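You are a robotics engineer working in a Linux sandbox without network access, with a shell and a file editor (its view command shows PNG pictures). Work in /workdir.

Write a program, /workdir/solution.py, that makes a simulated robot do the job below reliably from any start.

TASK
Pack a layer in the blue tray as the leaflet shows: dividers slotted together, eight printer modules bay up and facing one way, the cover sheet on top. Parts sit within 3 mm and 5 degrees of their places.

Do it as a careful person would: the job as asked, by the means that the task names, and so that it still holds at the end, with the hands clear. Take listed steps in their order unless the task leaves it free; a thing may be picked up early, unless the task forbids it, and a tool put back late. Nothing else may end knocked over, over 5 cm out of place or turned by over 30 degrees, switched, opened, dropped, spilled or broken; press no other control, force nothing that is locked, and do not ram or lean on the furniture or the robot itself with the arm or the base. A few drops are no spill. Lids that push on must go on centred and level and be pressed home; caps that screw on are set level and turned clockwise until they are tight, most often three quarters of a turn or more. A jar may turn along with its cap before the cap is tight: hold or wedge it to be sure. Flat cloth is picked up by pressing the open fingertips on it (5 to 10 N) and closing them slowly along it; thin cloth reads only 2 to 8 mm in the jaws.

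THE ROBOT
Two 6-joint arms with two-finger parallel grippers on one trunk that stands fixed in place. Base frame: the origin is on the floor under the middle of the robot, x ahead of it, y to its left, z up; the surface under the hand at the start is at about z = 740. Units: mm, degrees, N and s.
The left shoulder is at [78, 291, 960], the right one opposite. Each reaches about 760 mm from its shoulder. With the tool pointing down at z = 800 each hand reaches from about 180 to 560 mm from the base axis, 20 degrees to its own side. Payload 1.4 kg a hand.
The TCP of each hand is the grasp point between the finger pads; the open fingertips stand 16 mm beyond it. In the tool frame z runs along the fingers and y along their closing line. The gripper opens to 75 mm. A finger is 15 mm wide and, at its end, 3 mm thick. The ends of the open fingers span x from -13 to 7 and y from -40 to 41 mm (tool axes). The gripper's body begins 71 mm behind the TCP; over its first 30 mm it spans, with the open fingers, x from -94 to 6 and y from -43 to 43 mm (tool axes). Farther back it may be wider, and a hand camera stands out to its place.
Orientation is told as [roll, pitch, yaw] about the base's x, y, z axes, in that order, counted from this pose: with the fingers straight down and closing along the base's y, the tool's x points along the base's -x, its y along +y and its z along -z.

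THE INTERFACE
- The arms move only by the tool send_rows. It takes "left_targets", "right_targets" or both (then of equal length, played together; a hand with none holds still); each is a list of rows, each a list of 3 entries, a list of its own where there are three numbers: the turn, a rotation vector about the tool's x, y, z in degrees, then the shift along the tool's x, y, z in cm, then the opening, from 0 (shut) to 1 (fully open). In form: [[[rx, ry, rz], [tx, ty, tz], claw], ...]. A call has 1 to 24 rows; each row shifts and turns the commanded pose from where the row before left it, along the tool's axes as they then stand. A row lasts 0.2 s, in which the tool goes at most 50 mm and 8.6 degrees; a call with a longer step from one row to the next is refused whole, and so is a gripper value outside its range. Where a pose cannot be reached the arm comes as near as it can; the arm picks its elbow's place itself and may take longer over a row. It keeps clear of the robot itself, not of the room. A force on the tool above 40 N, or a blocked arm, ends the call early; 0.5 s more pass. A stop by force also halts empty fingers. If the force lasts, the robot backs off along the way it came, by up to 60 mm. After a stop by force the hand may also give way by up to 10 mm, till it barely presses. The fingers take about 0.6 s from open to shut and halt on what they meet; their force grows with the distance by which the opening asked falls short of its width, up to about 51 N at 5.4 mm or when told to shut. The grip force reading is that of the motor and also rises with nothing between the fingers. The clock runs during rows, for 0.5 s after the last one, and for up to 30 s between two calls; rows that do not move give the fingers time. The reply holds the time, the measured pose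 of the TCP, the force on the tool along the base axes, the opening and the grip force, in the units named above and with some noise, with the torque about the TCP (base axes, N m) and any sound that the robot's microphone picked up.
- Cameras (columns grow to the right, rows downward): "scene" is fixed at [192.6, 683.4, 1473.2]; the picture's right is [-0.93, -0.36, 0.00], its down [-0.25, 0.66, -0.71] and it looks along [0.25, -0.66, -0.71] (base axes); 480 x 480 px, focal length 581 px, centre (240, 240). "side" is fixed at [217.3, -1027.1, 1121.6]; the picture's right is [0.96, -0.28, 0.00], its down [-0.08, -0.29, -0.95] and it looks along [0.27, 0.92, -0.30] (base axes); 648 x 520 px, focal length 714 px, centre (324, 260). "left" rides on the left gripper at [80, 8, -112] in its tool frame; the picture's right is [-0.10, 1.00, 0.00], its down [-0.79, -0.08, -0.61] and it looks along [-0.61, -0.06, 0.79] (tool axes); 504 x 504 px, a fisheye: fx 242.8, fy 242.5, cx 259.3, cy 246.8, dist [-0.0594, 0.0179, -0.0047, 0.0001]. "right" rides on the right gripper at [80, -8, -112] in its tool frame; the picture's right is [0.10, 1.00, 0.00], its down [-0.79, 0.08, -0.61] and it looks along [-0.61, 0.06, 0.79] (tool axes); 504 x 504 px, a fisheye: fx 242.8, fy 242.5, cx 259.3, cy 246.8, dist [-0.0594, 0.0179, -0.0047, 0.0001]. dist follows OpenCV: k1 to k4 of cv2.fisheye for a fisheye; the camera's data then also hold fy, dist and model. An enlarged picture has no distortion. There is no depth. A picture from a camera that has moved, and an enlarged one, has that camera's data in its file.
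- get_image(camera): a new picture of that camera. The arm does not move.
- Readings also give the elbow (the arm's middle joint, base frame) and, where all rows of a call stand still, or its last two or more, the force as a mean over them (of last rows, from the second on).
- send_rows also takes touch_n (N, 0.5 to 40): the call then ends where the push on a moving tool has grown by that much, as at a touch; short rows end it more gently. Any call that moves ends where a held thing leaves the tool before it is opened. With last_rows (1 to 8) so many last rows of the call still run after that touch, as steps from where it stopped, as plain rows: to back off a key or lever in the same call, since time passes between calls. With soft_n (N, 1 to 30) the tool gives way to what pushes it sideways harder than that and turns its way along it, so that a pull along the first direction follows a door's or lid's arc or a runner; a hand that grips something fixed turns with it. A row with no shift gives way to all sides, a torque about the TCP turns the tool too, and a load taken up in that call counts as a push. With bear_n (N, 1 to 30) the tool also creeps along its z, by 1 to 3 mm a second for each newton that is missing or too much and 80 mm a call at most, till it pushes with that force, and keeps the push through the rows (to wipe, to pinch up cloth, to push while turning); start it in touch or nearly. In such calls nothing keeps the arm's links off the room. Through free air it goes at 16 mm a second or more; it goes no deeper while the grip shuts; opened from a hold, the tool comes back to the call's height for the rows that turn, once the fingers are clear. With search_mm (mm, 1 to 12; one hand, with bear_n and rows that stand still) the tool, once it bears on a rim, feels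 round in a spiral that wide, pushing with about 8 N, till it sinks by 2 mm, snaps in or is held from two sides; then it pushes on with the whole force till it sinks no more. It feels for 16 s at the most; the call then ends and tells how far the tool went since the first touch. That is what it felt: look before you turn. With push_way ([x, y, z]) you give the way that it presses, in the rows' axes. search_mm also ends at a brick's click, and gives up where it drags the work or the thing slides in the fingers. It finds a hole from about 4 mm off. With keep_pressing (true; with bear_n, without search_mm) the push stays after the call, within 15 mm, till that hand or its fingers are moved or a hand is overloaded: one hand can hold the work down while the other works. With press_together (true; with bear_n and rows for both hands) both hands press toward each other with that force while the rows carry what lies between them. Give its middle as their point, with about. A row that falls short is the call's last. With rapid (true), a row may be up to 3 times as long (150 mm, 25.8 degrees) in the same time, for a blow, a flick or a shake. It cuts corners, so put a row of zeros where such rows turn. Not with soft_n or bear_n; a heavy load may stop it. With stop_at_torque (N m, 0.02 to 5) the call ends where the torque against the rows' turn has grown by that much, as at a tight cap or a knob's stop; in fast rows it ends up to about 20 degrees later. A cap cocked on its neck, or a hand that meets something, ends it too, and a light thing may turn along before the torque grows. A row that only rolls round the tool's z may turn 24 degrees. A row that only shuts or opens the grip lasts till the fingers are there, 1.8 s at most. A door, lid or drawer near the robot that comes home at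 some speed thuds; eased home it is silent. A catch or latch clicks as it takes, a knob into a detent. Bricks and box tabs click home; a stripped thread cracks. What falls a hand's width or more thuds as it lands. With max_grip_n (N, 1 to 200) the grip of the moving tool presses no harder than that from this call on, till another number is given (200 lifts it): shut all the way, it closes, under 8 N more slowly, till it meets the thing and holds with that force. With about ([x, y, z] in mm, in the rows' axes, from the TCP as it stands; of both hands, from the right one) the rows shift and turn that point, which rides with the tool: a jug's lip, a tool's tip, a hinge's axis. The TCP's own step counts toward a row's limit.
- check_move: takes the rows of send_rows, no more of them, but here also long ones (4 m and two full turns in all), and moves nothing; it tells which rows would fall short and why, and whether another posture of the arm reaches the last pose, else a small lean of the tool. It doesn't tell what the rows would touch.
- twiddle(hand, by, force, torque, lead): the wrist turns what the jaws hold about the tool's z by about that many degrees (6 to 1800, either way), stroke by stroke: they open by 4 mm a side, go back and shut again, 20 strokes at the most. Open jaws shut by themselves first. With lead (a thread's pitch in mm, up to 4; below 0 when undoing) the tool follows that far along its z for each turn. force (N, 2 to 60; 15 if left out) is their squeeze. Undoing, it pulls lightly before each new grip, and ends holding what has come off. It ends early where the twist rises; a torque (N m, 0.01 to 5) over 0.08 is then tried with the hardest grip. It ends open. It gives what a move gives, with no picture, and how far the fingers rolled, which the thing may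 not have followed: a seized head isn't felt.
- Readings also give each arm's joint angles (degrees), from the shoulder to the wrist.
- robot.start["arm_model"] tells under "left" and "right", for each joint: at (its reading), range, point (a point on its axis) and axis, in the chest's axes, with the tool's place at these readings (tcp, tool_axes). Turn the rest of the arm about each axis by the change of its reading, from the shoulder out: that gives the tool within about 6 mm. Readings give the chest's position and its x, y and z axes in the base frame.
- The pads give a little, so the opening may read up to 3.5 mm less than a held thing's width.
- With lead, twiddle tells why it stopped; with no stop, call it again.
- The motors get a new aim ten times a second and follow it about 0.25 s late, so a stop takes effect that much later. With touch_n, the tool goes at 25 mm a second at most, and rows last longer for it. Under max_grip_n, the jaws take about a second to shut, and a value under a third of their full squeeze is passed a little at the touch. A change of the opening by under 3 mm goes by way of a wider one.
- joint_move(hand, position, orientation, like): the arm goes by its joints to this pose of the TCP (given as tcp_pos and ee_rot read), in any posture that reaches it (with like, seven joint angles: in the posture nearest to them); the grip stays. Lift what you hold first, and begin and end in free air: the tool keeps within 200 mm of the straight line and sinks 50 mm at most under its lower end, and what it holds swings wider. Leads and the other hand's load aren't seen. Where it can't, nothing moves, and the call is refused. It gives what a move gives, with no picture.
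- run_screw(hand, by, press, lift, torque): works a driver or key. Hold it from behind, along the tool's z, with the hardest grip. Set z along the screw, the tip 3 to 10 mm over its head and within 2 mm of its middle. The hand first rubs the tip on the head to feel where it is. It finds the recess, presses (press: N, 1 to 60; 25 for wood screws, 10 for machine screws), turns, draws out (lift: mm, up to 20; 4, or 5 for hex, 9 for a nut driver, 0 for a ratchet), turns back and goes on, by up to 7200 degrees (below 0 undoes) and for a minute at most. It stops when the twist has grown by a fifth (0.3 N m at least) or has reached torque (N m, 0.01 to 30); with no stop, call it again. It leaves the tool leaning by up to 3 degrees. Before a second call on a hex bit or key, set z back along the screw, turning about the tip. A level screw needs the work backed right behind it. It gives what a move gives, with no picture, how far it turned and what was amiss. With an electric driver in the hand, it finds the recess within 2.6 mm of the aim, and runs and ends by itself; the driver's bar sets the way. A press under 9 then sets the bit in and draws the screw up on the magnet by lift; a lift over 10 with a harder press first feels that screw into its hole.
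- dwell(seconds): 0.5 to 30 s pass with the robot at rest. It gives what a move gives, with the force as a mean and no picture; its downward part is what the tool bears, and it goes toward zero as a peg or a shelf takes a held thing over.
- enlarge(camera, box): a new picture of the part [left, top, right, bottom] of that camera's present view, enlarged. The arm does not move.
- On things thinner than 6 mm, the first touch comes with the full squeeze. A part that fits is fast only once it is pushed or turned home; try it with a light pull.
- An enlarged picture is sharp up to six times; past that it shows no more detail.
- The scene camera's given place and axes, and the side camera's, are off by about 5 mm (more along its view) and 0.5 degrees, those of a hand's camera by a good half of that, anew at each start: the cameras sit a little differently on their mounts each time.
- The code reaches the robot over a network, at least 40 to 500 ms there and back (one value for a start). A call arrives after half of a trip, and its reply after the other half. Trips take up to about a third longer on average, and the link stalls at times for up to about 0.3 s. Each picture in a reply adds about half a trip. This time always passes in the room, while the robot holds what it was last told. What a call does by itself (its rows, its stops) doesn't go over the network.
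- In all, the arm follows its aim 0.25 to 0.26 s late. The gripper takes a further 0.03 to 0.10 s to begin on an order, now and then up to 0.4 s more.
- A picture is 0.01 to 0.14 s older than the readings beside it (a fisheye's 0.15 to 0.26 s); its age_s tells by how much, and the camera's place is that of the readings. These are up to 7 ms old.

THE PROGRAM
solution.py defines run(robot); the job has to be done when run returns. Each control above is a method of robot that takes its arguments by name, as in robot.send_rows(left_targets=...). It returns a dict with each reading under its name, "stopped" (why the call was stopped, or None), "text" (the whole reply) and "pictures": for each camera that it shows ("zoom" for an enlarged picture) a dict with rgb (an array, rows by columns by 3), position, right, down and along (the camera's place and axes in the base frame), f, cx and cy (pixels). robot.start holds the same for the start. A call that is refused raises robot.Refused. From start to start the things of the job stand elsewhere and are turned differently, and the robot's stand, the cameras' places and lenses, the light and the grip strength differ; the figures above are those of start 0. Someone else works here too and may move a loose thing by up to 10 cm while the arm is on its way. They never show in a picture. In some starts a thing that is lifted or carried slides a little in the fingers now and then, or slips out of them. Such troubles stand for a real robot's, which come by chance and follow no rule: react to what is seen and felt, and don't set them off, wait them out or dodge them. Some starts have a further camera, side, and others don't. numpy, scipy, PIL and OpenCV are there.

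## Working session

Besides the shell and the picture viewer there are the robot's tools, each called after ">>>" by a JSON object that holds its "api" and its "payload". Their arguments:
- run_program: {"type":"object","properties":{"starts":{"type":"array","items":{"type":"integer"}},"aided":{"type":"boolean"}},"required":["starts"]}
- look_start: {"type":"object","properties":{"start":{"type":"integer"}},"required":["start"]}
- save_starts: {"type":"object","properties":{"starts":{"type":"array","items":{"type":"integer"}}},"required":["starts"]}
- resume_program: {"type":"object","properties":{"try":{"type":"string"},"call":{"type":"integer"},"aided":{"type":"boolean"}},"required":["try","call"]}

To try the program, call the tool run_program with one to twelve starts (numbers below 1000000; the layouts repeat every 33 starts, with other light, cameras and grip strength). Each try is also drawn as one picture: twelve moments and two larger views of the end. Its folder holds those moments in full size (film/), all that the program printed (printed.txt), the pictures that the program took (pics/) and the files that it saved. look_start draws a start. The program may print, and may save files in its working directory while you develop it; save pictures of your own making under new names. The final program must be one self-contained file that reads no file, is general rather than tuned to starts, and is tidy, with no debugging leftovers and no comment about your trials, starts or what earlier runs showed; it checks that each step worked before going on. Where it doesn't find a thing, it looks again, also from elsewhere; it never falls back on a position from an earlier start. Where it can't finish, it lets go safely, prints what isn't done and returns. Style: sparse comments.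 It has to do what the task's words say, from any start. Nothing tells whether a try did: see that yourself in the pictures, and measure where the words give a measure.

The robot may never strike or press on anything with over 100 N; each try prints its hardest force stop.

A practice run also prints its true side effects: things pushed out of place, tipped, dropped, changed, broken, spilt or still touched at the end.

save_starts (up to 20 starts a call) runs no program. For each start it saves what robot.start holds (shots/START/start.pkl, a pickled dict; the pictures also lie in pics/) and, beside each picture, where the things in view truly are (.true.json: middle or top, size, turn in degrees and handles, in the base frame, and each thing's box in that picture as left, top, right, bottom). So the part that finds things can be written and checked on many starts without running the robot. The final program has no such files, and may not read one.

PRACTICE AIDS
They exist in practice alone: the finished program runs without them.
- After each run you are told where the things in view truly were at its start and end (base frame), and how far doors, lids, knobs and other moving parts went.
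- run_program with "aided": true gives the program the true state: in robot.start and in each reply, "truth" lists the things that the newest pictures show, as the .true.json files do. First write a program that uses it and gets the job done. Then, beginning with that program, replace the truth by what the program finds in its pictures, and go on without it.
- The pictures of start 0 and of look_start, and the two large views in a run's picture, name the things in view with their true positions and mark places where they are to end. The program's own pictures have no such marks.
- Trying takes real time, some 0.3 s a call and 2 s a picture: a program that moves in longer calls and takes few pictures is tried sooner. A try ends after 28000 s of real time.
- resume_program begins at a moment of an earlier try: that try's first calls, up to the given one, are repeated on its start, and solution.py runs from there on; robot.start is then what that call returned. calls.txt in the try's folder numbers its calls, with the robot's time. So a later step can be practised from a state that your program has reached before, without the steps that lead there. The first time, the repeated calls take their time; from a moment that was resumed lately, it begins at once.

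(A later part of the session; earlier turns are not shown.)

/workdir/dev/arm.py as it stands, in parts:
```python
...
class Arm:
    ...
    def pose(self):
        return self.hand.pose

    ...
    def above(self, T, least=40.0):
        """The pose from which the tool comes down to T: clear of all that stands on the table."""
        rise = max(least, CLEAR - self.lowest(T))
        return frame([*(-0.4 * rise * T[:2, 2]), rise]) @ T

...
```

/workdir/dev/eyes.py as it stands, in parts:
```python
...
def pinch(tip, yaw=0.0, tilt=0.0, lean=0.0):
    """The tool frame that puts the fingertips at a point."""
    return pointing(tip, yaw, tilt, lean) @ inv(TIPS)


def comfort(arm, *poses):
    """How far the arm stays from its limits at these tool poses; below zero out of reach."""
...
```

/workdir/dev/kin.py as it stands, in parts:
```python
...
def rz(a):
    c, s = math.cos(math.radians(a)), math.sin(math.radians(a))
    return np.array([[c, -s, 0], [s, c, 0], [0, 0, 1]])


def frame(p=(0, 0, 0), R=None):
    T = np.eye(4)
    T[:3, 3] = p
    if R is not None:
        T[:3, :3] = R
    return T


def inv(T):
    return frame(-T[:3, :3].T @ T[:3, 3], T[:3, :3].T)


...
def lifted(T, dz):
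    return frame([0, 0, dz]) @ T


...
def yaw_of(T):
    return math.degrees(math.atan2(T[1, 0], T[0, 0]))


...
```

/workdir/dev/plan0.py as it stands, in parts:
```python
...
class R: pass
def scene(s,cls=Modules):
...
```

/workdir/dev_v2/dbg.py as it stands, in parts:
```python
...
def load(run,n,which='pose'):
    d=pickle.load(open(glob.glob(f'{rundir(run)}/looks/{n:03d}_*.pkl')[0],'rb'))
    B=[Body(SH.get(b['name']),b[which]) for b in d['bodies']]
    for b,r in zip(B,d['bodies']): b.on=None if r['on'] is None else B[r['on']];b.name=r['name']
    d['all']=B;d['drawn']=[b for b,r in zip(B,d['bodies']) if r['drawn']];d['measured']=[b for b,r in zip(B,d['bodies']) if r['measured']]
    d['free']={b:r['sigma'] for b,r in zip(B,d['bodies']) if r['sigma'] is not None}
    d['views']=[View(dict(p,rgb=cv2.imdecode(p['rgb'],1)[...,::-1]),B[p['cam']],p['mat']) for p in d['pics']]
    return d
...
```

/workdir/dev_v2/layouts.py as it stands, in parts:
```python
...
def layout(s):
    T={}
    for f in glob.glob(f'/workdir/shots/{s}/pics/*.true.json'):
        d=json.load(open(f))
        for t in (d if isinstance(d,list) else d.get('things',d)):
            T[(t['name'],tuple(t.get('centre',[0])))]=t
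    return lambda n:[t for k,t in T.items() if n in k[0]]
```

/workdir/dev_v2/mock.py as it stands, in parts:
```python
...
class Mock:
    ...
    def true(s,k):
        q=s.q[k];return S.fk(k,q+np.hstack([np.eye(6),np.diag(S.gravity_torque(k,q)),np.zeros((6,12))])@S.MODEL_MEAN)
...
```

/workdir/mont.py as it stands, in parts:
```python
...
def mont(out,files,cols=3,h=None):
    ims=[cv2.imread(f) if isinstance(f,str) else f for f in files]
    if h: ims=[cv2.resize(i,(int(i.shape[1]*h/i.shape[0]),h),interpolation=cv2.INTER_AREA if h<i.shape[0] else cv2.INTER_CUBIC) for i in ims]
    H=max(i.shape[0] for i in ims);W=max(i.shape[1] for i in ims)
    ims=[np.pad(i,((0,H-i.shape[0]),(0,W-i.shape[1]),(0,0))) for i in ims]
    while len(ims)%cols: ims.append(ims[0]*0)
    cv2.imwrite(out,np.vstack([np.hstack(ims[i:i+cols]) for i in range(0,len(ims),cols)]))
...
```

```bash
cd /workdir; cat dev/modules.py
```

```text
from strips import *  # dev

CELLS = [frame([x, y, 20]) for y in (35, -35) for x in (123, 41, -41, -123)]
TIPPED = frame([0, 2, -16], rx(-26)) @ frame([0, -8, 16])
LOOKOUTS = ((430, 190), (660, 150), (330, -60), (280, 250), (620, 350), (620, -10), (430, 380), (240, 60))
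FLOOR_MIDDLE, FLOOR_REACH, FLOOR_CELL = np.array([500.0, 50.0]), 550, 5.0
# The walls of a module that can be pinched: the way each faces, its distance from the middle, its thickness, its cost.
WALLS = ((0, 33.0, 3.5, 0), (180, 33.0, 3.5, 0), (90, 18.0, 15.0, 3), (270, 28.0, 1.6, 8))

Grip = collections.namedtuple("Grip", "held taken thickness cost")
Move = collections.namedtuple("Move", "cost arm module grip")


def module_grips(height, leans):
    """Pinches of a wall, as held and as taken: taken at a lean, the module swings into line as the fingers shut."""
    grips = []
    for wall, heading, tilt, lean in itertools.product(WALLS, (1, -1), (-15, 0, 10, 20, 30, 38, 44, 49), leans):
        angle, distance, thickness, cost = wall
        along = -9.5 * math.cos(math.radians(angle)) - heading * (4.3 - 0.215 * tilt)
        tip = frame(R=rz(angle)) @ frame([distance, along, height - 2 * (thickness != 3.5)])
        tool = pinch([0, 0, 0], 90 * heading, tilt)
        cost += 0.1 * abs(tilt - 10) + 0.5 * max(tilt - 38, 0) + 0.5 * lean
        grips.append(Grip(tip @ tool, tip @ frame([0, 0, -lean / 14], ry(lean)) @ tool, thickness, cost))
    return grips


CELL_GRIPS, RELAY_GRIPS = module_grips(4, (0,)), module_grips(2, (0, 15, 30, 42, 52))


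def hand_points(opening):
    """Points on the fingers, the hand's body and its camera."""
    rings = ((16, -7, 3), (3, -18, 5), (-10, -30, 8), (-32, -50, 17), (-60, -94, 27))
    points = [box((back, (back + 5) / 2, 5), np.outer((-1, 1), (opening / 2, opening / 2 + thick)).ravel(), (z,))
              for z, back, thick in rings]
    body = [box((-96, -44, 8), (-50, 0, 50), (-66, -100)), box((-82, -6), (-38, 38), (-170, -240)),
            box((40, 72, 100), (-22, 22), (-134, -106))]
    return np.vstack(points + body)


class Modules(Dividers):
    """Brings the modules to their cells, by way of a free spot on the table where one grip cannot do it."""

    def __init__(self, robot):
        super().__init__(robot)
        self.packed = {}
        size = round(2 * FLOOR_REACH / FLOOR_CELL) + 1
        self.floor, self.mapped = np.zeros((2, size, size), np.uint8)
        self.headroom = np.full((size, size), 99.0)

    @property
    def modules(self):
        return [b for b in self.things if b.shape is MODULE]

    @property
    def loose(self):
        return [b for b in self.modules if b not in self.packed.values()]

    def grid(self, points):
        index = np.round((points[..., :2] - FLOOR_MIDDLE + FLOOR_REACH) / FLOOR_CELL).astype(int)
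        return tuple(np.clip(index, 0, len(self.floor) - 1).T[::-1])

    def map_floor(self, arm, view):
        """Notes where the table is bare, and how far each spot is from tall things at the back of it."""
        maps, _ = overhead(view, arm.riders, FLOOR_MIDDLE, FLOOR_REACH, TABLE, FLOOR_CELL)
        self.floor |= maps["mat"] + maps["tan"] + maps["blue"] > 0.6
        self.mapped |= maps["seen"] > 0
        for module in self.modules:
            row, column = self.grid(module.world[:3, 3])
            cv2.circle(self.floor, (int(column), int(row)), 10, 1, -1)
        tall = cv2.morphologyEx(self.mapped & (1 - self.floor), cv2.MORPH_OPEN, np.ones((8, 8), np.uint8))
        tall[:, :self.grid(self.tray.pose[:3, 3])[1]] = 0
        self.headroom = cv2.distanceTransform(1 - tall, cv2.DIST_L2, 3) * FLOOR_CELL

    def sight_module(self, arm, module):
        """Fits a module that rests upright or tipped on its head; tells whether it is there."""
        view = arm.picture(module.corners, 0.08)
        upright = level(module.world, TABLE + 17 + 4 * (module.on is not None))
        other = upright @ (TIPPED if module.world[2, 2] > 0.97 else frame([0, -2, 0]))
        guesses = [module.pose] + [module.pose @ inv(module.world) @ T for T in (other, upright)]
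        return self.choose([view], module, guesses, {module: (8, 8, 4, 6, 5, 8)}, (12,) + NEAR, 0.6, 0.82, "module")

    def survey(self, places=(), least=1):
        """Looks for the loose modules afresh, from one place after another till all are accounted for."""
        lost = [b for b in self.loose if b not in (self.left.held, self.right.held)]
        self.things = [b for b in self.things if b not in lost]
        for count, (x, y) in enumerate([*places, *LOOKOUTS], 1):
            arm = self.left if y > -20 else self.right
            self.vantage(arm, np.array([x, y, TABLE]), 360, 58)
            view = arm.picture()
            for merit, T in self.search(arm, view, MODULE, TABLE + 30, (x, y), 290, 12):
                sight = apply(inv(arm.camera.world), T[:3, 3])
                new = all(np.linalg.norm(b.world[:3, 3] - T[:3, 3]) > 45 for b in self.modules)
                if merit > 0.25 and new and np.abs(sight[:2]).max() < 1.15 * sight[2] and T[1, 3] > self.tray.pose[1, 3] - 330:
                    module = Body(MODULE, T)
                    found = self.sight_module(arm, module)
                    note("candidate", merit, T[:2, 3], found, module.score, math.degrees(math.acos(module.pose[2, 2])), versus(module, "printer"))  # dev
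                    if found and all(np.linalg.norm(b.world[:3, 3] - module.pose[:3, 3]) > 40 for b in self.modules):
                        self.things.append(module)
            self.map_floor(arm, view)
            if len(self.modules) >= len(CELLS) and count >= least:
                return

    def obstacles(self, *ignored):
        bodies = [b for b in self.things if b not in ignored and b.on not in (self.left.hand, self.right.hand)]
        frames = np.array([inv(b.world @ frame(b.shape.bounds.mean(0))) for b in bodies] + [np.eye(4)])
        return frames, np.array([np.ptp(b.shape.bounds, axis=0) / 2 for b in bodies] + [(2000, 2000, TABLE)])

    def around(self, module, in_tray):
        """What the hand has to keep clear of when it takes or leaves a module."""
        return self.obstacles(module, *[b for b in self.things if in_tray and b.shape in (TRAY, LONG, SHORT)])

    def strain(self, arm, T, opening, obstacles):
        """The cost of a tool pose, for nearness to the arm's limits and to other things."""
        if margin(ik(arm.side, T)) < 0:
            return np.inf
        points, (frames, halves) = apply(T, hand_points(opening)), obstacles
        local = points @ frames[:, :3, :3].transpose(0, 2, 1) + frames[:, None, :3, 3]
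        clearance = (np.abs(local) - halves[:, None]).max(2).min()
        room = comfort(arm, T, arm.above(T)) if clearance > 2.5 else -1
        if room < 3.5:
            return np.inf
        cramped = self.headroom[self.grid(points[points[:, 2] < TABLE + 125])].min() < 8
        return 0.8 * max(15 - room, 0) + 2 * max(8 - room, 0) + 2 * max(9 - clearance, 0) + 25 * cramped

    def endings(self, index, module=None):
        """The ways in which an arm can hold a module in a cell."""
        obstacles, cell = self.around(module, True), self.tray.pose @ CELLS[index]
        options = [(arm, grip) for arm in self.arms for grip in CELL_GRIPS]
        moves = [Move(grip.cost + self.strain(arm, cell @ grip.held, grip.thickness + 5, obstacles), arm, None, grip)
                 for arm, grip in options]
        return sorted((m for m in moves if m.cost < np.inf), key=lambda m: m.cost)

    def takings(self, module, pose, moves):
        """Those of the moves that can begin with the module at a pose, with that cost added."""
        obstacles, gap = self.around(module, module.on is self.tray), 10 if module.on is self.tray else 20
        moves = [m._replace(module=module, cost=m.cost + self.strain(m.arm, pose @ m.grip.taken, m.grip.thickness + gap, obstacles))
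                 for m in moves]
        return sorted((m for m in moves if m.cost < np.inf), key=lambda m: m.cost)

    def free_spots(self, module):
        """Bare places between the arms, the handiest first."""
        bare = cv2.distanceTransform(self.floor, cv2.DIST_L2, 3) * FLOOR_CELL
        points = box(np.arange(250, 560, 15), np.arange(-200, 330, 15), (TABLE + 16.5,))
        frames, halves = self.obstacles(module)
        local = points @ frames[:-1, :3, :3].transpose(0, 2, 1) + frames[:-1, None, :3, 3]
        room = np.linalg.norm(np.maximum(np.abs(local) - halves[:-1, None], 0)[..., :2], axis=2).min(0)
        cost = np.linalg.norm(points[:, :2] - [350, -20], axis=1) + 4 * np.maximum(75 - room, 0)
        spots = []
        for i in np.argsort(cost):
            if room[i] > 54 and bare[self.grid(points[i])] > 36 and all(np.linalg.norm(points[i] - s) > 50 for s in spots):
                spots.append(points[i])
        return spots[:8]

    def plan_relay(self, beginnings, endings):
        """The best of these moves of one module to a free spot from which one of the endings can take it."""
        module, best = beginnings[0].module, (np.inf, None, None)
        obstacles, probe = self.around(module, False), module.on
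        module.on = None
        for rank, spot in enumerate(self.free_spots(module)):
            for yaw in range(0, 360, 20):
                place = frame(spot, rz(yaw))
                onward = min([m.cost for m in self.takings(module, place, endings)] + [90 + abs(wrap(yaw + 70)) / 10]) + 1.5 * rank
                for move in beginnings:
                    if onward + move.cost < best[0]:
                        cost = onward + move.cost + self.strain(move.arm, place @ move.grip.held, move.grip.thickness + 12, obstacles)
                        best = min(best, (cost, move, place), key=lambda option: option[0])
        module.on = probe
        return best

    def plan_move(self, index):
        """The next move toward filling a cell, and the place where it leaves the module."""
        cell, misplaced = Body(None, CELLS[index], self.tray), self.packed.get(index)
        endings = self.endings(index, misplaced)
        if not endings:
            raise Trouble("a cell is out of reach")
        arm = next((arm for arm in self.arms if arm.held), None)
        if arm:
            move = Move(0, arm, arm.held, Grip(inv(arm.held.pose), None, arm.width, 0))
            if self.strain(arm, cell.world @ move.grip.held, arm.width + 5, self.around(arm.held, True)) < np.inf:
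                return move, cell
            direct, groups = [], [[move]]
        else:
            modules = [misplaced] if misplaced else self.loose
            direct = sorted((m for b in modules for m in self.takings(b, b.world, endings)[:1]), key=lambda m: m.cost)
            if direct and direct[0].cost < endings[0].cost + 25:
                return direct[0], cell
            options = [Move(grip.cost, arm, None, grip) for arm in self.arms for grip in RELAY_GRIPS]
            groups = sorted(filter(None, (self.takings(b, b.world, options)[:24] for b in modules)), key=lambda g: g[0].cost)
        for group in groups:
            cost, move, place = self.plan_relay(group, endings[:10])
            if direct and direct[0].cost < cost + 15:
                break
            if move:
                return move, Body(None, place)
        if direct:
            return direct[0], cell
        raise Trouble("no module can be brought to its cell")

    def pick_module(self, arm, module, grip):
        opening = grip.thickness + (10 if module.on else 20)
        arm.jaws(opening)
        for attempt in range(3):
            before = module.world
            arm.travel(arm.above(before @ grip.taken))
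            if module.on and not self.relocate(arm, self.tray, TABLE + 22) or not self.sight_module(arm, module):
                self.packed = {i: b for i, b in self.packed.items() if b is not module}
                self.survey([before[:2, 3]])
                raise Trouble("a module was not where it had been")
            note("   at module", untwist(inv(before) @ module.world), module.shares, versus(module, "printer"))  # dev
            if self.strain(arm, module.world @ grip.taken, opening, self.around(module, module.on is not None)) == np.inf:
                raise Trouble("a module needs another grip")
            if np.linalg.norm(untwist(inv(before) @ module.world)) < 12:
                break
        T = module.world @ grip.taken
        arm.line(lifted(T, 15))
        arm.trim(lifted(T, 15), gauge(TIPS, (2.5, 1.5 if module.on else 3, 3, 2, 2, 2)), 3)
        arm.line(T, step=6, free=False)
        arm.trim(T, gauge(TIPS, (2.5, 3, 1.3, 2, 2, 2)), 2, free=False)
        miss = untwist(inv(T) @ arm.pose) * [1, 0, 1, 0, 1, 0]
        arm.jaws(0)
        note("   gripped", arm.width, untwist(inv(T) @ arm.pose))  # dev
        if not 0.55 * grip.thickness < arm.width < grip.thickness + 4.5:
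            raise Trouble("a module was missed")
        self.packed = {i: b for i, b in self.packed.items() if b is not module}
        stood, down = inv(arm.pose) @ module.world, arm.pose
        module.pose, module.on, arm.held = inv(grip.held @ twist(miss)), arm.hand, module
        arm.line(lifted(arm.pose, 15), step=6, free=False)
        view = arm.picture(module.corners, 0.12)
        guesses = [between(module.pose, stood, s) for s in (0, 0.5, 1)]
        if not self.choose([view], module, guesses, {module: (4, 4, 4, 7, 7, 7)}, (12,) + NEAR, 0.55, 0.75, "held"):
            arm.line(down, step=6, free=False)
            arm.jaws(opening)
            module.pose, module.on, arm.held = level(down @ stood, TABLE + 17), None, None
            raise Trouble("a module does not sit in the fingers as it should")
        note("   held", untwist(grip.held @ module.pose), module.shares)  # dev

    def watch_module(self, arm, module, place):
        """The module's twist from its place, as a new picture shows it."""
        view = arm.picture()
        free = {self.tray: flat(3, 1), arm.hand: HAND_SIGMA} if place.on else {}
        if not self.choose([view], module, [module.pose], {module: (2, 2, 2, 3, 3, 3), **free}, NEAR[1:], 0.65, tag="watch"):
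            turns = [module.pose @ twist([0, 0, 0, a, b, 0]) for a, b in ((0, 0), (15, 0), (-15, 0), (0, 15), (0, -15))]
            if not self.choose([view], module, turns, {module: (5, 5, 5, 9, 9, 9), **free}, (12,) + NEAR, 0.5, 0.75, "slid"):
                raise Trouble("a module was lost from sight")
        note("   watch", untwist(inv(place.world) @ module.world), module.shares, self.tray.shares)  # dev
        return untwist(inv(place.world) @ module.world)

    def put_module(self, arm, place):
        module = arm.held
        away = module.pose[:3, :2].T @ (module.pose[:3, 3] - TIPS[:3, 3])

        def goal(height):
            return place.world @ frame([*(0.6 * away / np.linalg.norm(away)), height]) @ inv(module.pose)
        for attempt in range(3):
            before = place.world
            arm.travel(arm.above(goal(0)))
            if place.on and not self.relocate(arm, self.tray, TABLE + 22):
                self.look_for(arm, self.tray, TABLE + 22, "tray")
            elif np.linalg.norm(untwist(inv(before) @ place.world)) < 15:
                break
        self.watch_module(arm, module, place)
        if place.on:
            self.lower_into_cell(arm, module, place, goal)
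        else:
            arm.line(goal(12))
            arm.line(goal(-1), step=5, free=False)
        arm.jaws(arm.width + (6 if place.on else 12))
        module.put_on(place.on)
        arm.held = None
        arm.line(lifted(arm.pose, 14), step=5, free=False)
        arm.line(arm.above(arm.pose, 25), free=False)

    def lower_into_cell(self, arm, module, cell, goal):
        miss = np.full(6, 99.0)
        for attempt in range(4):
            if miss[2] > 8:
                arm.line(goal(28), step=8, free=not attempt)
                arm.trim(goal(28), gauge(module.pose, (1.2, 1.2, 3, 1.2, 1.2, 1.2)), 3)
            arm.line(goal(4), step=6, free=False)
            if self.watch_module(arm, module, cell)[2] < 12:
                arm.trim(goal(3), gauge(module.pose, (0.6, 0.7, 1.5, 1.0, 1.0, 1.0)), 3, free=False)
                arm.nudge(*self.lacking(arm, goal(-0.7), gauge(module.pose, (0.5, 0.6, 0.7, 1, 1, 1))), free=False)
            miss = self.watch_module(arm, module, cell)
            if np.linalg.norm(miss[:2]) < 1.5 + 0.2 * attempt and miss[2] < 2.5 and np.abs(miss[3:]).max() < 2.5:
                return
        if miss[2] > 8:
            raise Trouble("a module does not go into its cell")

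    def lacking(self, arm, T, scale):
        return scale @ untwist(inv(arm.pose) @ T), scale

    def sits_well(self, arm, index):
        """Looks at a packed module, and tells whether it sits in its place."""
        module = self.packed[index]
        views = [arm.lens, arm.picture(module.corners, 0.1)]
        free = {module: (3, 3, 2, 5, 4, 4), self.tray: flat(2, 0.7), arm.hand: HAND_SIGMA}
        seen = self.choose(views, module, [module.pose, CELLS[index], CELLS[index] @ TIPPED], free, NEAR, 0.5, 0.75, "packed")
        miss = untwist(inv(CELLS[index]) @ module.pose)
        note("   packed", index, seen, miss, module.shares, in_tray("printer"))  # dev
        return seen and np.linalg.norm(miss[:2]) < 2.2 and abs(miss[2]) < 2.5 and np.linalg.norm(miss[3:]) < 4

    def fill_cell(self, index):
        for attempt in range(6):
            if not self.loose and index not in self.packed:
                self.survey()
            move, place = self.plan_move(index)
            note("MOVE", index, move.arm.side, "cell" if place.on else "relay", move.cost, move.module.world[:3, 3], yaw_of(move.module.world), "grip", move.grip.thickness, move.grip.cost, place.world[:3, 3])  # dev
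            print(move.arm.side[0] + ("c" if place.on else "r"), end=" ")  # dev
            if move.arm.held is None:
                self.pick_module(move.arm, move.module, move.grip)
            self.put_module(move.arm, place)
            if place.on:
                self.packed[index] = move.module
                move.arm.picture()
                if self.sits_well(move.arm, index):
                    return
        raise Trouble("a module does not sit in its place")
```

```bash
cd /workdir; cat dev/log.py dev/mock.py dev/plan0.py dev/layouts.py dev/dbg.py dev/x2.py
```

```text
import pickle, os, time as _time
import numpy as np, cv2
np.set_printoptions(precision=2, suppress=True, linewidth=200)
_DEV = dict(n=0, robot=None, calls=0, clock=0, t0=_time.time(), truth=None)
def note(*a):
    with open('log.txt', 'a') as f:
        print('[%d %.0f]' % (_DEV['calls'], _DEV['clock']), *[round(x, 2) if isinstance(x, float) else x for x in a], file=f)
class Spy:
    def __init__(s, r): s._r = r; _DEV['start'] = r.start; s.start = r.start; s.Refused = r.Refused; _DEV['truth'] = r.start.get('truth')
    def __getattr__(s, k):
        f = getattr(s._r, k)
        def call(**a):
            _DEV['calls'] += 1
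            r = f(**a); _DEV['clock'] = r.get('clock', _DEV['clock'])
            if r.get('truth'): _DEV['truth'] = r['truth']
            if 'sound' in r.get('text', '').lower() or 'thud' in r.get('text', '') : note('SOUND', [l for l in r['text'].splitlines() if 'sound' in l.lower() or 'thud' in l])
            return r
        return call
def keep(tag, views, bodies, before, free, measured, radii, **state):
    os.makedirs('looks', exist_ok=True); _DEV['n'] += 1
    allb = []
    for b in list(bodies) + [v.camera for v in views] + list(free):
        for c in b.lineage():
            if c not in allb: allb.append(c)
    pics = [dict(v.pic, cam=allb.index(v.camera), mat=v.mat, rgb=cv2.imencode('.jpg', np.asarray(v.pic['rgb'])[..., ::-1], [1, 98, cv2.IMWRITE_JPEG_SAMPLING_FACTOR, cv2.IMWRITE_JPEG_SAMPLING_FACTOR_444])[1]) for v in views]
    B = [dict(name=NAMES.get(id(b.shape)), pose=b.pose, before=before.get(b, b.pose), on=allb.index(b.on) if b.on else None, sigma=free.get(b), measured=b in measured, drawn=b in bodies) for b in allb]
    pickle.dump(dict(tag=tag, pics=pics, bodies=B, radii=radii, truth=_DEV['truth'], call=_DEV['calls'], **state), open('looks/%03d_%s.pkl' % (_DEV['n'], tag), 'wb'))
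    return _DEV['n']
def trace(*a):
    with open('moves.pkl', 'ab') as f: pickle.dump(a, f)
def truths(name): return [t for t in _DEV['truth'] or [] if name in t['name']]
def _T(t): return frame(t['centre'], rz(t['yaw']))
def versus(b, name):
    ts = truths(name)
    if not ts: return ''
    W = b.world; t = min(ts, key=lambda t: np.linalg.norm(W[:3, 3] - t['centre']))
    return 'vs truth %s yaw %.1f tilt %s' % (W[:3, 3] - t['centre'], (yaw_of(W) - t['yaw'] + 90) % 180 - 90, t['tilt'])
def in_tray(name):
    tr = truths('layer tray')
    if not tr: return ''
    T = frame(np.subtract(tr[0]['centre'], [0, 0, 11]), rz(tr[0]['yaw'] % 180 - 180))
    return ' '.join('%s/%d/%d' % (apply(inv(T), t['centre']).round(0), wrap(t['yaw'] - yaw_of(T)), t['tilt']) for t in truths(name) if np.all(np.abs(apply(inv(T), t['centre'])[:2]) < (175, 80)))
"""Kinematic stand-in for the robot with ray-cast pictures; catches coding errors only."""
import sys,pickle,os;sys.path.insert(0,'/workdir/dev');sys.path.insert(0,'/workdir')
import numpy as np,cv2,importlib
import solution as S
from layouts import layout
COL=np.array([[61,120,133],[110,140,200],[45,45,48],[200,165,120],[230,230,230],[70,70,70]],np.float32)
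class Refused(Exception):pass
class Mock:
    Refused=Refused
    def __init__(s,n):
        s.start=pickle.load(open(f'/workdir/shots/{n}/start.pkl','rb'));L=layout(n);s.B=[]
        s.q={k:S.read_joints(k,s.start) for k in('left','right')};s.w={'left':75.,'right':75.};s.t=0;s.held={}
        s.T={k:S.fk(k,q) for k,q in s.q.items()}
        for name,sh,dz in(('layer tray',S.TRAY,-11),('long div',S.LONG,0),('short div',S.SHORT,0),('printer module',S.MODULE,0),('cover sheet',S.COVER,.5)):
            for t in L(name): s.B.append([sh,S.frame(np.add(t['centre'],[0,0,dz]),S.rz(t['yaw'])@S.rx(-t['tilt']))])
    def true(s,k):
        q=s.q[k];return S.fk(k,q+np.hstack([np.eye(6),np.diag(S.gravity_torque(k,q)),np.zeros((6,12))])@S.MODEL_MEAN)
    def reply(s):
        r=dict(stopped=None,text='',clock=s.t,pictures={})
        for k,q in s.q.items():
            T=S.fk(k,q);g=-1. if k=='left' else 1.
            r[k+'_tcp_pos']=T[:3,3];r[k+'_ee_rot']=S.Rotation.from_matrix(T[:3,:3]@S.DOWN).as_euler('xyz',degrees=True)
            r[k+'_joint angles']=[g*q[0],q[1],0,q[2],q[3],90-g*q[4],-g*q[5]];r[k+'_width']=s.w[k];r[k+'_force']=[0,0,0];r[k+'_grasp_force']=0
        return r
    def joint_move(s,hand,position,orientation):
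        s.T[hand]=S.rpy_frame(position,orientation);return s.reply()
    def send_rows(s,**a):
        for k in('left','right'):
            for r,t,c in a.get(k+'_targets',[]):
                s.T[k]=s.T[k]@S.frame(np.array(t)*10,S.turn(r));aim=S.ik(k,s.T[k]);s.t+=.2
                if aim is None: print('mock: aim out of reach');continue
                s.q[k]=np.clip(s.q[k],aim-S.FRICTION,aim+S.FRICTION);H=s.true(k)
                if k in s.held:
                    b,G,w=s.held[k];b[1]=H@G
                    if c*75>w: del s.held[k]
                if k not in s.held:
                    w0,s.w[k]=s.w[k],c*75
                    if c*75<w0:
                        ys=np.arange(-w0/2,w0/2,.25);P=S.apply(H,[(x,y,z) for y in ys for x in(-4,4) for z in(8,15)])
                        for b in s.B:
                            i=(b[0].distance(S.apply(S.inv(b[1]),P))<0).reshape(-1,4).any(1)
                            if i.any() and np.ptp(ys[i])+.25>c*75:
                                s.w[k]=np.ptp(ys[i])+.25;s.held[k]=(b,S.frame([0,-(ys[i].max()+ys[i].min())/2,0])@S.inv(H)@b[1],s.w[k]);break
        s.t+=.6;return s.reply()
    def render(s,k,pic):
        v=S.View(dict(pic,rgb=np.zeros((504,504,3))),None);g=np.stack(np.meshgrid(np.arange(504),np.arange(504)),-1).reshape(-1,2)
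        C=S.inv(s.true(k)@S.MOUNTS[k]);P=[(sh,C@T) for sh,T in s.B]+[(S.FINGERS[i],C@s.true(j)@S.frame([0,i*s.w[j]/2,0])) for i in(-1,1) for j in s.q]
        m=S.cast_all(P,v.rays(g))[1];pic['rgb']=cv2.GaussianBlur(COL[m].reshape(504,504,3),(0,0),.8).astype(np.uint8);return pic
    def get_image(s,camera):
        r=s.reply();r['pictures'][camera]=s.render(camera,dict(s.start['pictures'][camera]));return r
    def enlarge(s,camera,box):
        p=s.start['pictures'][camera];v=S.View(p,None);d=v.rays(np.array([[box[0],(box[1]+box[3])/2],[box[2],(box[1]+box[3])/2]]));x=d[:,:2]/d[:,2:]
        f=504/(x[1,0]-x[0,0]);r=s.reply();r['pictures']['zoom']=s.render(camera,dict(f=f,cx=-x[0,0]*f,cy=252-x[:,1].mean()*f));return r
if __name__=='__main__':
    d='/workdir/runs/mock_start'+sys.argv[1];os.system(f'rm -rf {d};mkdir -p {d}');os.chdir(d);m=Mock(int(sys.argv[1]));S.run(m);print('time',m.t)
"""Runs the planners on the true layouts, without a robot."""
import sys,time,pickle;sys.path.insert(0,'/workdir/dev')
from layouts import layout
from modules import *
import log,os
os.chdir('/tmp')
class R: pass
def scene(s,cls=Modules):
    r=R();r.start=pickle.load(open(f'/workdir/shots/{s}/start.pkl','rb'));S=cls(r);L=layout(s)
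    t=L('layer tray')[0];S.tray=Body(TRAY,facing(frame([*t['centre'][:2],TABLE],rz(t['yaw'])),[1,0]))
    t=L('long div')[0];T=facing(frame([*t['centre'][:2],TABLE],rz(t['yaw'])),[1,0])
    S.rack=Body(RACK,T@frame([0,-45,0]));S.rack_home=S.rack.pose[:3,3]
    t=L('cover sheet')[0];S.cover=Body(COVER,frame(t['centre'],rz(t['yaw'])))
    S.things=[S.tray,S.rack,S.cover]+[Body(SHORT if i else LONG, frame([0, 45 - 30 * i, 16]), S.rack) for i in range(4)]
    S.things+=[Body(MODULE,frame(t['centre'],rz(t['yaw'])@rx(-t['tilt']*(t['tilt']>15)))) for t in L('printer module') if t['centre'][1]>-300]
    S.floor[:,int((S.rack.pose[0,3]-65+50)/5):]=1
    return S
if __name__=='__main__':
  for s in map(int,sys.argv[1:]):
    t0=time.time();S=scene(s);strips=S.things[3:7]
    way=(root('right')-S.tray.pose[:3,3])*[1,1,0];way/=np.linalg.norm(way)
    pull=next((d for d in range(0,36,5) if S.plan_divider(strips[0],SEATS[0],pull=d*way)[0]>20),36)
    S.tray.pose=frame(pull*way)@S.tray.pose
    out=['pull %d'%pull]
    for i,b in enumerate(strips):
        m,g,lean=S.plan_divider(b,SEATS[i]);out.append('%.0f/%d'%(m,lean));b.pose,b.on=SEATS[i],S.tray
        if i in(1,2):
            sh=S.needed_shove();S.rack.pose=frame([sh,0,0])@S.rack.pose
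            if sh:out.append('shove %d'%sh)
    for i in range(8):
        for k in range(4):
            try: m,p=S.plan_move(i)
            except Trouble as e: out.append('FAIL %s %s'%(e,[b.world[:2,3].round() for b in S.loose]));break
            lean=np.linalg.norm(rotvec((inv(m.grip.held)@m.grip.taken)[:3,:3]))
            out.append('%s%s%s%.0f%s'%(m.arm.side[0],'C' if p.on else 'r',{3.5:'p',15:'h',1.6:'l'}[m.grip.thickness],m.cost,'^%d'%round(lean) if lean>1 else ''))
            m.module.pose,m.module.on=p.pose,p.on
            if p.on: S.packed[i]=m.module;break
        else: out.append('LOOP')
        if i not in S.packed: break
    print(s,*out,'%.0fs'%(time.time()-t0),flush=True)
import json,glob
def layout(s):
    T={}
    for f in glob.glob(f'/workdir/shots/{s}/pics/*.true.json'):
        d=json.load(open(f))
        for t in (d if isinstance(d,list) else d.get('things',d)):
            T[(t['name'],tuple(t.get('centre',[0])))]=t
    return lambda n:[t for k,t in T.items() if n in k[0]]
import sys;sys.path.insert(0,'/workdir/dev');sys.path.insert(0,'/workdir')
import pickle,time,glob,json
from vis import *
from mont import mont
np.set_printoptions(precision=2,suppress=True,linewidth=170)
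import shapes as _sh
SH={v:next(o for o in list(vars(_sh).values())+list(_sh.FINGERS.values()) if id(o)==k) for k,v in _sh.NAMES.items()}
def draw(view,bodies,scale=2,crop=None,gamma=0.8,only=None):
    im=cv2.resize((255*(view.rgb[...,::-1]/255)**gamma).astype(np.uint8),None,fx=scale,fy=scale,interpolation=cv2.INTER_CUBIC)
    placed=[(b.shape,inv(view.camera.world)@b.world) for b in bodies]
    for b,(s,T) in zip(bodies,placed):
        if only is not None and b not in only: continue
        p,uv,n,k,reach=outline(view,s,T,placed,2000)
        if not len(p): continue
        sh,ok,w=match_edges(view,uv,n,k,np.maximum(1.2*view.f[0]/reach,2))
        good=ok&(np.abs(sh)<np.maximum(1,.6*view.f[0]/reach))
        for u,g in zip(uv,good):
            cv2.circle(im,tuple(((u+.5)*scale*16-8).round().astype(int)),16,(0,255,0) if g else (0,0,255),-1,cv2.LINE_AA,4)
    if crop is not None:
        c=[int(max(0,x)*scale) for x in crop];im=im[c[1]:c[3],c[0]:c[2]]
    return im
def rundir(run):
    if '_' in run and 'start' not in run: run='%03d_start%s'%(int(run.split('_')[0]),run.split('_')[1])
    return '/workdir/runs/'+run
def load(run,n,which='pose'):
    d=pickle.load(open(glob.glob(f'{rundir(run)}/looks/{n:03d}_*.pkl')[0],'rb'))
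    B=[Body(SH.get(b['name']),b[which]) for b in d['bodies']]
    for b,r in zip(B,d['bodies']): b.on=None if r['on'] is None else B[r['on']];b.name=r['name']
    d['all']=B;d['drawn']=[b for b,r in zip(B,d['bodies']) if r['drawn']];d['measured']=[b for b,r in zip(B,d['bodies']) if r['measured']]
    d['free']={b:r['sigma'] for b,r in zip(B,d['bodies']) if r['sigma'] is not None}
    d['views']=[View(dict(p,rgb=cv2.imdecode(p['rgb'],1)[...,::-1]),B[p['cam']],p['mat']) for p in d['pics']]
    return d
def refit(d,radii=None): fit(d['views'],d['drawn'],d['measured'],d['free'],radii or d['radii'])
def show(run,ns,cols=3,h=504,out='m.png',scale=2,crop=None,bare=False,which='pose',again=False,view=None,every=False):
    ims=[]
    for n in ns:
        d=load(run,n,'before' if again else which)
        if again: refit(d);print(n,[(b.name,b.shares) for b in d['measured']])
        for i,v in enumerate(d['views']):
            if view is not None and i!=view: continue
            im=draw(v,[] if bare else d['drawn'],scale,crop,only=None if every else d['measured'])
            cv2.putText(im,'%d %s'%(n,d['tag']),(8,34),0,1.1,(0,255,255),2);ims.append(im)
    mont(out,ims,cols,h)
if __name__=='__main__':
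    a=[x for x in sys.argv[2:] if x.isdigit()];o=dict(x.split('=') for x in sys.argv[2:] if '=' in x)
    show(sys.argv[1],[int(x) for x in a],**{k:eval(v) for k,v in o.items()})
from strips import *  # dev
def run(robot):
    robot=Spy(robot);S=Dividers(robot)
    S.calibrate_arms()
    note(versus(S.tray,'layer tray'))
    try: S.place_dividers()
    except Trouble as e: print('TROUBLE',e)
    print(in_tray('divider'))
```

View /workdir/start0/pics/000_scene.png

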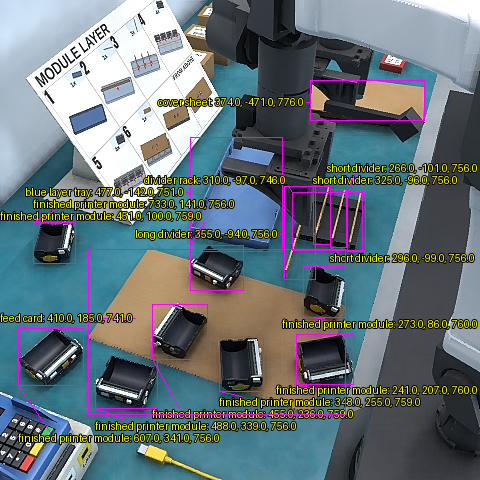

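```bash
cd /workdir; cat > dev/t.py <<'E'
import sys;sys.path.insert(0,'/workdir/dev')
from plan0 import *
rows=[]
for s in range(33):
    S=scene(s);C=inv(S.tray.pose)@S.cover.pose;R=inv(S.tray.pose)@S.rack.pose
    best=[]
    for tilt in range(0,46,5):
      for yaw in (90,-90):
        g=pinch([0,0,-4],yaw,tilt)
        a=comfort(S.right,S.cover.pose@g,lifted(S.cover.pose@g,40))
        b=max(comfort(S.right,T,lifted(T,40)) for T in [S.tray.pose@frame([0,0,37.5],rz(t))@g for t in (0,180)])
        best.append((min(a,b,12)-0.2*abs(tilt-20),tilt,round(a),round(b)))
    print(s,S.tray.pose[:2,3],round(yaw_of(S.tray.pose)),'cover',S.cover.pose[:2,3],C[:2,3].round(),round(yaw_of(C)%180),'rack',R[:2,3].round(),round(yaw_of(R)),max(best)[1:])
L=layout(0);print(L('cover'),L('rest'))
E
python dev/t.py; grep -l -i cover runs/*/log.txt | head; ls runs | tail -20
```

```text
0 [ 477. -142.] -84 cover [ 374. -471.] [ 316. -137.] 91 rack [ -61. -161.] -1 (20, 33, 26)
1 [484. -74.] -97 cover [ 394. -411.] [345. -48.] 89 rack [  78. -168.] 7 (20, 32, 21)
2 [ 406. -286.] -93 cover [ 354. -567.] [283. -37.] 97 rack [ -10. -166.] 9 (20, 30, 36)
3 [ 597. -109.] -83 cover [ 498. -409.] [ 286. -135.] 77 rack [ -39. -167.] -8 (30, 21, 16)
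4 [470. -78.] -85 cover [ 398. -379.] [294. -98.] 75 rack [ -18. -175.] -1 (20, 28, 24)
5 [ 531. -193.] -88 cover [ 447. -440.] [244. -93.] 82 rack [ -27. -173.] 6 (20, 26, 22)
6 [ 580. -295.] -88 cover [ 486. -608.] [ 310. -105.] 84 rack [ -10. -158.] -6 (25, 14, 20)
7 [ 531. -115.] -97 cover [ 470. -393.] [283. -27.] 101 rack [ -18. -178.] 0 (20, 25, 18)
8 [ 474. -207.] -88 cover [ 353. -526.] [ 315. -132.] 72 rack [  17. -164.] 0 (20, 31, 29)
9 [ 544. -192.] -90 cover [ 477. -532.] [340. -67.] 97 rack [   9. -167.] -5 (20, 20, 20)
10 [ 606. -109.] -101 cover [ 546. -420.] [317.   0.] 105 rack [ -21. -226.] 12 (30, 16, 12)
11 [ 480. -314.] -94 cover [ 411. -597.] [287. -49.] 100 rack [  19. -193.] 10 (20, 23, 29)
12 [ 521. -237.] -99 cover [ 385. -515.] [296. -91.] 101 rack [   6. -174.] 10 (20, 30, 24)
13 [ 477. -126.] -88 cover [ 349. -452.] [ 321. -139.] 84 rack [   4. -167.] -8 (20, 35, 26)
14 [409. -57.] -90 cover [ 330. -362.] [305. -79.] 95 rack [  21. -150.] 1 (20, 34, 28)
15 [ 581. -266.] -91 cover [ 483. -549.] [285. -93.] 87 rack [  -6. -204.] 0 (20, 17, 16)
16 [ 482. -254.] -87 cover [ 450. -571.] [315. -49.] 80 rack [  26. -176.] 3 (20, 20, 29)
17 [ 608. -263.] -83 cover [ 608. -561.] [296. -36.] 84 rack [ -17. -194.] -16 (20, -1, 11)
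18 [ 488. -141.] -108 cover [ 349. -463.] [349. -33.] 106 rack [ 105. -177.] 13 (20, 35, 24)
19 [ 504. -300.] -85 cover [ 448. -608.] [302. -83.] 93 rack [ -34. -157.] -5 (20, 19, 27)
20 [ 470. -110.] -90 cover [ 440. -458.] [348. -30.] 96 rack [  17. -185.] 4 (20, 28, 25)
21 [417. -77.] -93 cover [ 445. -427.] [348.  46.] 99 rack [   8. -198.] 1 (20, 28, 28)
22 [ 431. -206.] -76 cover [ 317. -516.] [ 273. -186.] 67 rack [ -70. -174.] -14 (20, 35, 33)
23 [ 479. -150.] -78 cover [ 358. -468.] [ 286. -184.] 78 rack [  -3. -195.] -21 (20, 34, 27)
24 [ 462. -116.] -82 cover [ 355. -463.] [ 329. -154.] 67 rack [  -6. -182.] -7 (20, 34, 27)
25 [ 450. -280.] -90 cover [ 343. -609.] [ 329. -107.] 82 rack [   6. -168.] -9 (20, 28, 32)
26 [480. -84.] -83 cover [ 425. -401.] [308. -93.] 83 rack [   6. -173.] -3 (20, 30, 23)
27 [ 529. -292.] -97 cover [ 436. -625.] [342. -52.] 87 rack [  61. -206.] 7 (20, 17, 24)
28 [ 550. -178.] -91 cover [ 467. -491.] [314. -78.] 91 rack [ -15. -175.] 2 (20, 23, 19)
29 [ 514. -168.] -77 cover [ 376. -440.] [ 234. -196.] 79 rack [ -91. -184.] -15 (20, 34, 23)
30 [ 560. -128.] -87 cover [ 493. -405.] [273. -81.] 86 rack [  -1. -159.] -5 (20, 22, 15)
31 [ 421. -251.] -85 cover [ 355. -550.] [292. -92.] 89 rack [   3. -170.] -7 (20, 31, 35)
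32 [518. -78.] -96 cover [ 445. -387.] [315. -40.] 94 rack [   2. -186.] 4 (20, 28, 17)
[{'name': 'cover sheet', 'centre': [374.0, -471.0, 776.0], 'size': [340.0, 152.0, 3.0], 'yaw': 7.0, 'tilt': 0, 'foot_top_z': [775.0, 778.0], 'box': [0, 129, 82, 275]}] []
011_start2
011_start5
011_start8
012_start0
012_start8
013_start3
014_start0
014_start2
014_start5
014_start8
015_start8
016_start8
017_start8
018_start2
018_start21
018_start5
018_start8
mock_start0
mock_start2
mock_start5
```

```bash
cd /workdir; cat > dev/t.py <<'E'
import sys,json,glob;sys.path.insert(0,'/workdir/dev');sys.path.insert(0,'/workdir')
import cv2,numpy as np
from mont import mont
ims=[]
for s in range(33):
    for f in glob.glob(f'shots/{s}/pics/*.true.json'):
        d=json.load(open(f))
        for t in (d if isinstance(d,list) else d.get('things',d)):
            if 'cover sheet' in t['name']:
                b=t['box'];a=(b[2]-b[0])*(b[3]-b[1]);ims.append((a,f,b))
ims.sort(reverse=True);out=[]
for a,f,b in ims[:12]:
    im=cv2.imread(f.replace('.true.json','.png'));c=im[max(0,b[1]-25):b[3]+25,max(0,b[0]-25):b[2]+25];print(f,b);out.append(cv2.resize(c,None,fx=2,fy=2,interpolation=cv2.INTER_CUBIC))
mont('m.png',out,4,300)
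E
python dev/t.py; cat mont.py
```

```text
shots/0/pics/000_side.true.json [111, 368, 516, 520]
shots/32/pics/000_side.true.json [150, 363, 539, 488]
shots/12/pics/000_side.true.json [283, 332, 577, 492]
shots/13/pics/000_side.true.json [251, 329, 575, 470]
shots/25/pics/000_right.true.json [4, -6, 188, 241]
shots/18/pics/000_side.true.json [236, 355, 580, 483]
shots/22/pics/000_right.true.json [-1, 1, 173, 244]
shots/29/pics/000_right.true.json [2, 21, 183, 253]
shots/14/pics/000_right.true.json [16, 25, 191, 257]
shots/31/pics/000_right.true.json [7, 32, 179, 267]
shots/6/pics/000_side.true.json [250, 348, 576, 465]
shots/22/pics/000_side.true.json [273, 331, 568, 458]
import sys,cv2,numpy as np
def mont(out,files,cols=3,h=None):
    ims=[cv2.imread(f) if isinstance(f,str) else f for f in files]
    if h: ims=[cv2.resize(i,(int(i.shape[1]*h/i.shape[0]),h),interpolation=cv2.INTER_AREA if h<i.shape[0] else cv2.INTER_CUBIC) for i in ims]
    H=max(i.shape[0] for i in ims);W=max(i.shape[1] for i in ims)
    ims=[np.pad(i,((0,H-i.shape[0]),(0,W-i.shape[1]),(0,0))) for i in ims]
    while len(ims)%cols: ims.append(ims[0]*0)
    cv2.imwrite(out,np.vstack([np.hstack(ims[i:i+cols]) for i in range(0,len(ims),cols)]))
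if __name__=='__main__':
    mont(sys.argv[1],sys.argv[4:],int(sys.argv[2]),int(sys.argv[3]))
```

View /workdir/m.png

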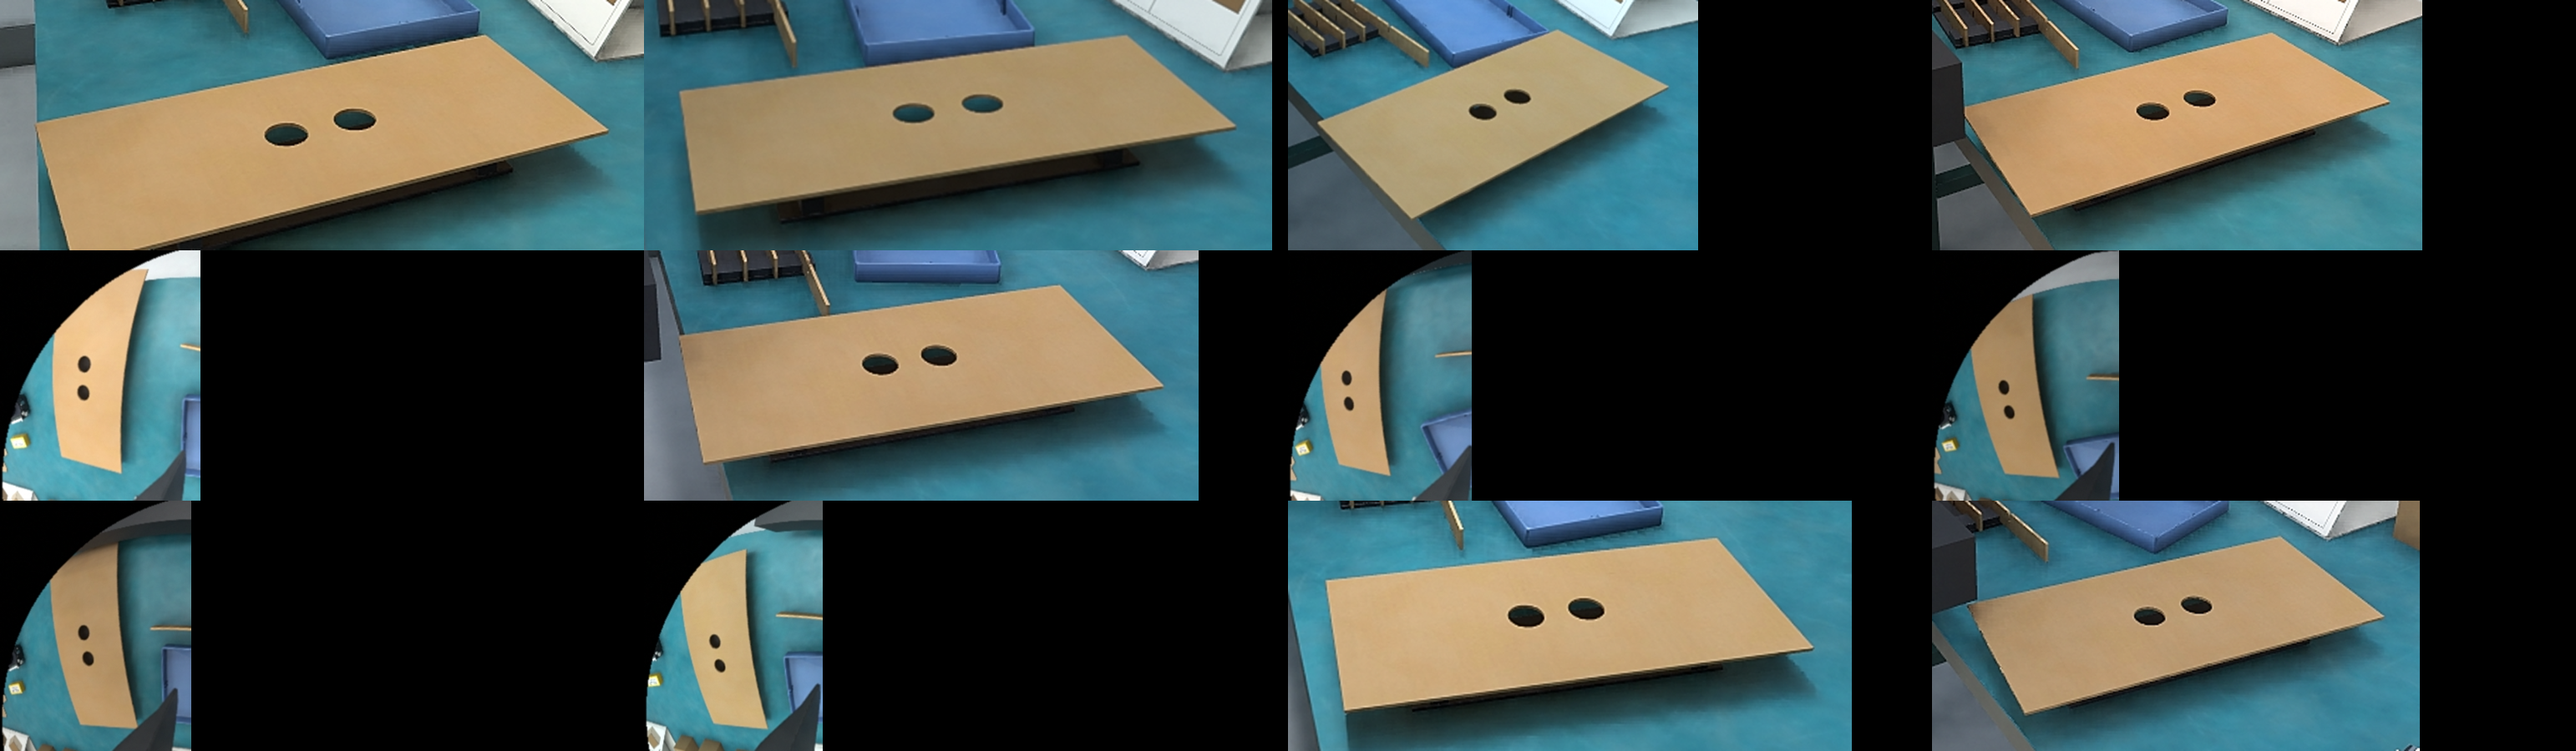

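```bash
cd /workdir; cat > dev/t.py <<'E'
import sys;sys.path.insert(0,'/workdir/dev')
from plan0 import *
S=scene(17)
for drag in (0,15,30,45):
  for lean in (0,4,8,15):
    best=[]
    for tilt in range(0,46,5):
      for yaw in (90,-90):
        for sg in(1,-1):
          g=pinch([-drag,0,-4],yaw,tilt,sg*lean)
          T=S.cover.pose@g
          a=comfort(S.right,T,S.right.above(T,30))
          best.append((round(a,1),tilt,yaw,sg))
    print(drag,lean,sorted(best)[::-1][:4])
for tilt in range(0,46,10):
    T=S.cover.pose@pinch([-24,45,-4],0,tilt);print('edge',tilt,comfort(S.right,T,S.right.above(T,30)),[comfort(S.right,S.tray.pose@frame([0,0,37.5],rz(t))@pinch([-24,45,-4],0,tilt)) for t in (0,180)])
E
python dev/t.py
```

```text
0 0 [(-1.0, 45, 90, 1), (-1.0, 45, 90, -1), (-1.0, 45, -90, 1), (-1.0, 45, -90, -1)]
0 4 [(np.float64(4.3), 45, -90, 1), (-1.0, 45, 90, 1), (-1.0, 45, 90, -1), (-1.0, 45, -90, -1)]
0 8 [(np.float64(11.0), 45, -90, 1), (np.float64(8.7), 40, -90, 1), (np.float64(5.1), 35, -90, 1), (-1.0, 45, 90, 1)]
0 15 [(np.float64(16.9), 45, -90, 1), (np.float64(15.4), 40, -90, 1), (np.float64(13.7), 35, -90, 1), (np.float64(11.6), 30, -90, 1)]
15 0 [(-1.0, 45, 90, 1), (-1.0, 45, 90, -1), (-1.0, 45, -90, 1), (-1.0, 45, -90, -1)]
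15 4 [(np.float64(10.0), 45, -90, 1), (np.float64(7.4), 40, -90, 1), (np.float64(2.6), 35, -90, 1), (-1.0, 45, 90, 1)]
15 8 [(np.float64(14.3), 45, -90, 1), (np.float64(12.5), 40, -90, 1), (np.float64(10.3), 35, -90, 1), (np.float64(7.2), 30, -90, 1)]
15 15 [(np.float64(19.2), 45, -90, 1), (np.float64(17.9), 40, -90, 1), (np.float64(16.4), 35, -90, 1), (np.float64(14.6), 30, -90, 1)]
30 0 [(np.float64(8.6), 45, -90, 1), (np.float64(8.6), 45, -90, -1), (np.float64(5.5), 40, -90, 1), (np.float64(5.5), 40, -90, -1)]
30 4 [(np.float64(13.5), 45, -90, 1), (np.float64(11.6), 40, -90, 1), (np.float64(9.2), 35, -90, 1), (np.float64(5.8), 30, -90, 1)]
30 8 [(np.float64(17.0), 45, -90, 1), (np.float64(15.4), 40, -90, 1), (np.float64(13.6), 35, -90, 1), (np.float64(11.4), 30, -90, 1)]
30 15 [(np.float64(21.3), 45, -90, 1), (np.float64(20.1), 40, -90, 1), (np.float64(18.7), 35, -90, 1), (np.float64(17.1), 30, -90, 1)]
45 0 [(np.float64(12.5), 45, -90, 1), (np.float64(12.5), 45, -90, -1), (np.float64(10.5), 40, -90, 1), (np.float64(10.5), 40, -90, -1)]
45 4 [(np.float64(16.3), 45, -90, 1), (np.float64(14.7), 40, -90, 1), (np.float64(12.9), 35, -90, 1), (np.float64(10.5), 30, -90, 1)]
45 8 [(np.float64(19.3), 45, -90, 1), (np.float64(17.9), 40, -90, 1), (np.float64(16.3), 35, -90, 1), (np.float64(14.5), 30, -90, 1)]
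45 15 [(np.float64(23.2), 45, -90, 1), (np.float64(22.1), 40, -90, 1), (np.float64(20.8), 35, -90, 1), (np.float64(19.3), 30, -90, 1)]
edge 0 -1.0 [-1.0, np.float64(12.412568573866357)]
edge 10 -1.0 [-1.0, np.float64(11.594058665839478)]
edge 20 5.944177352569786 [-1.0, np.float64(9.900998429571588)]
edge 30 16.581120056090576 [-1.0, np.float64(6.702126708302951)]
edge 40 22.4565987988494 [-1.0, -1.0]
```

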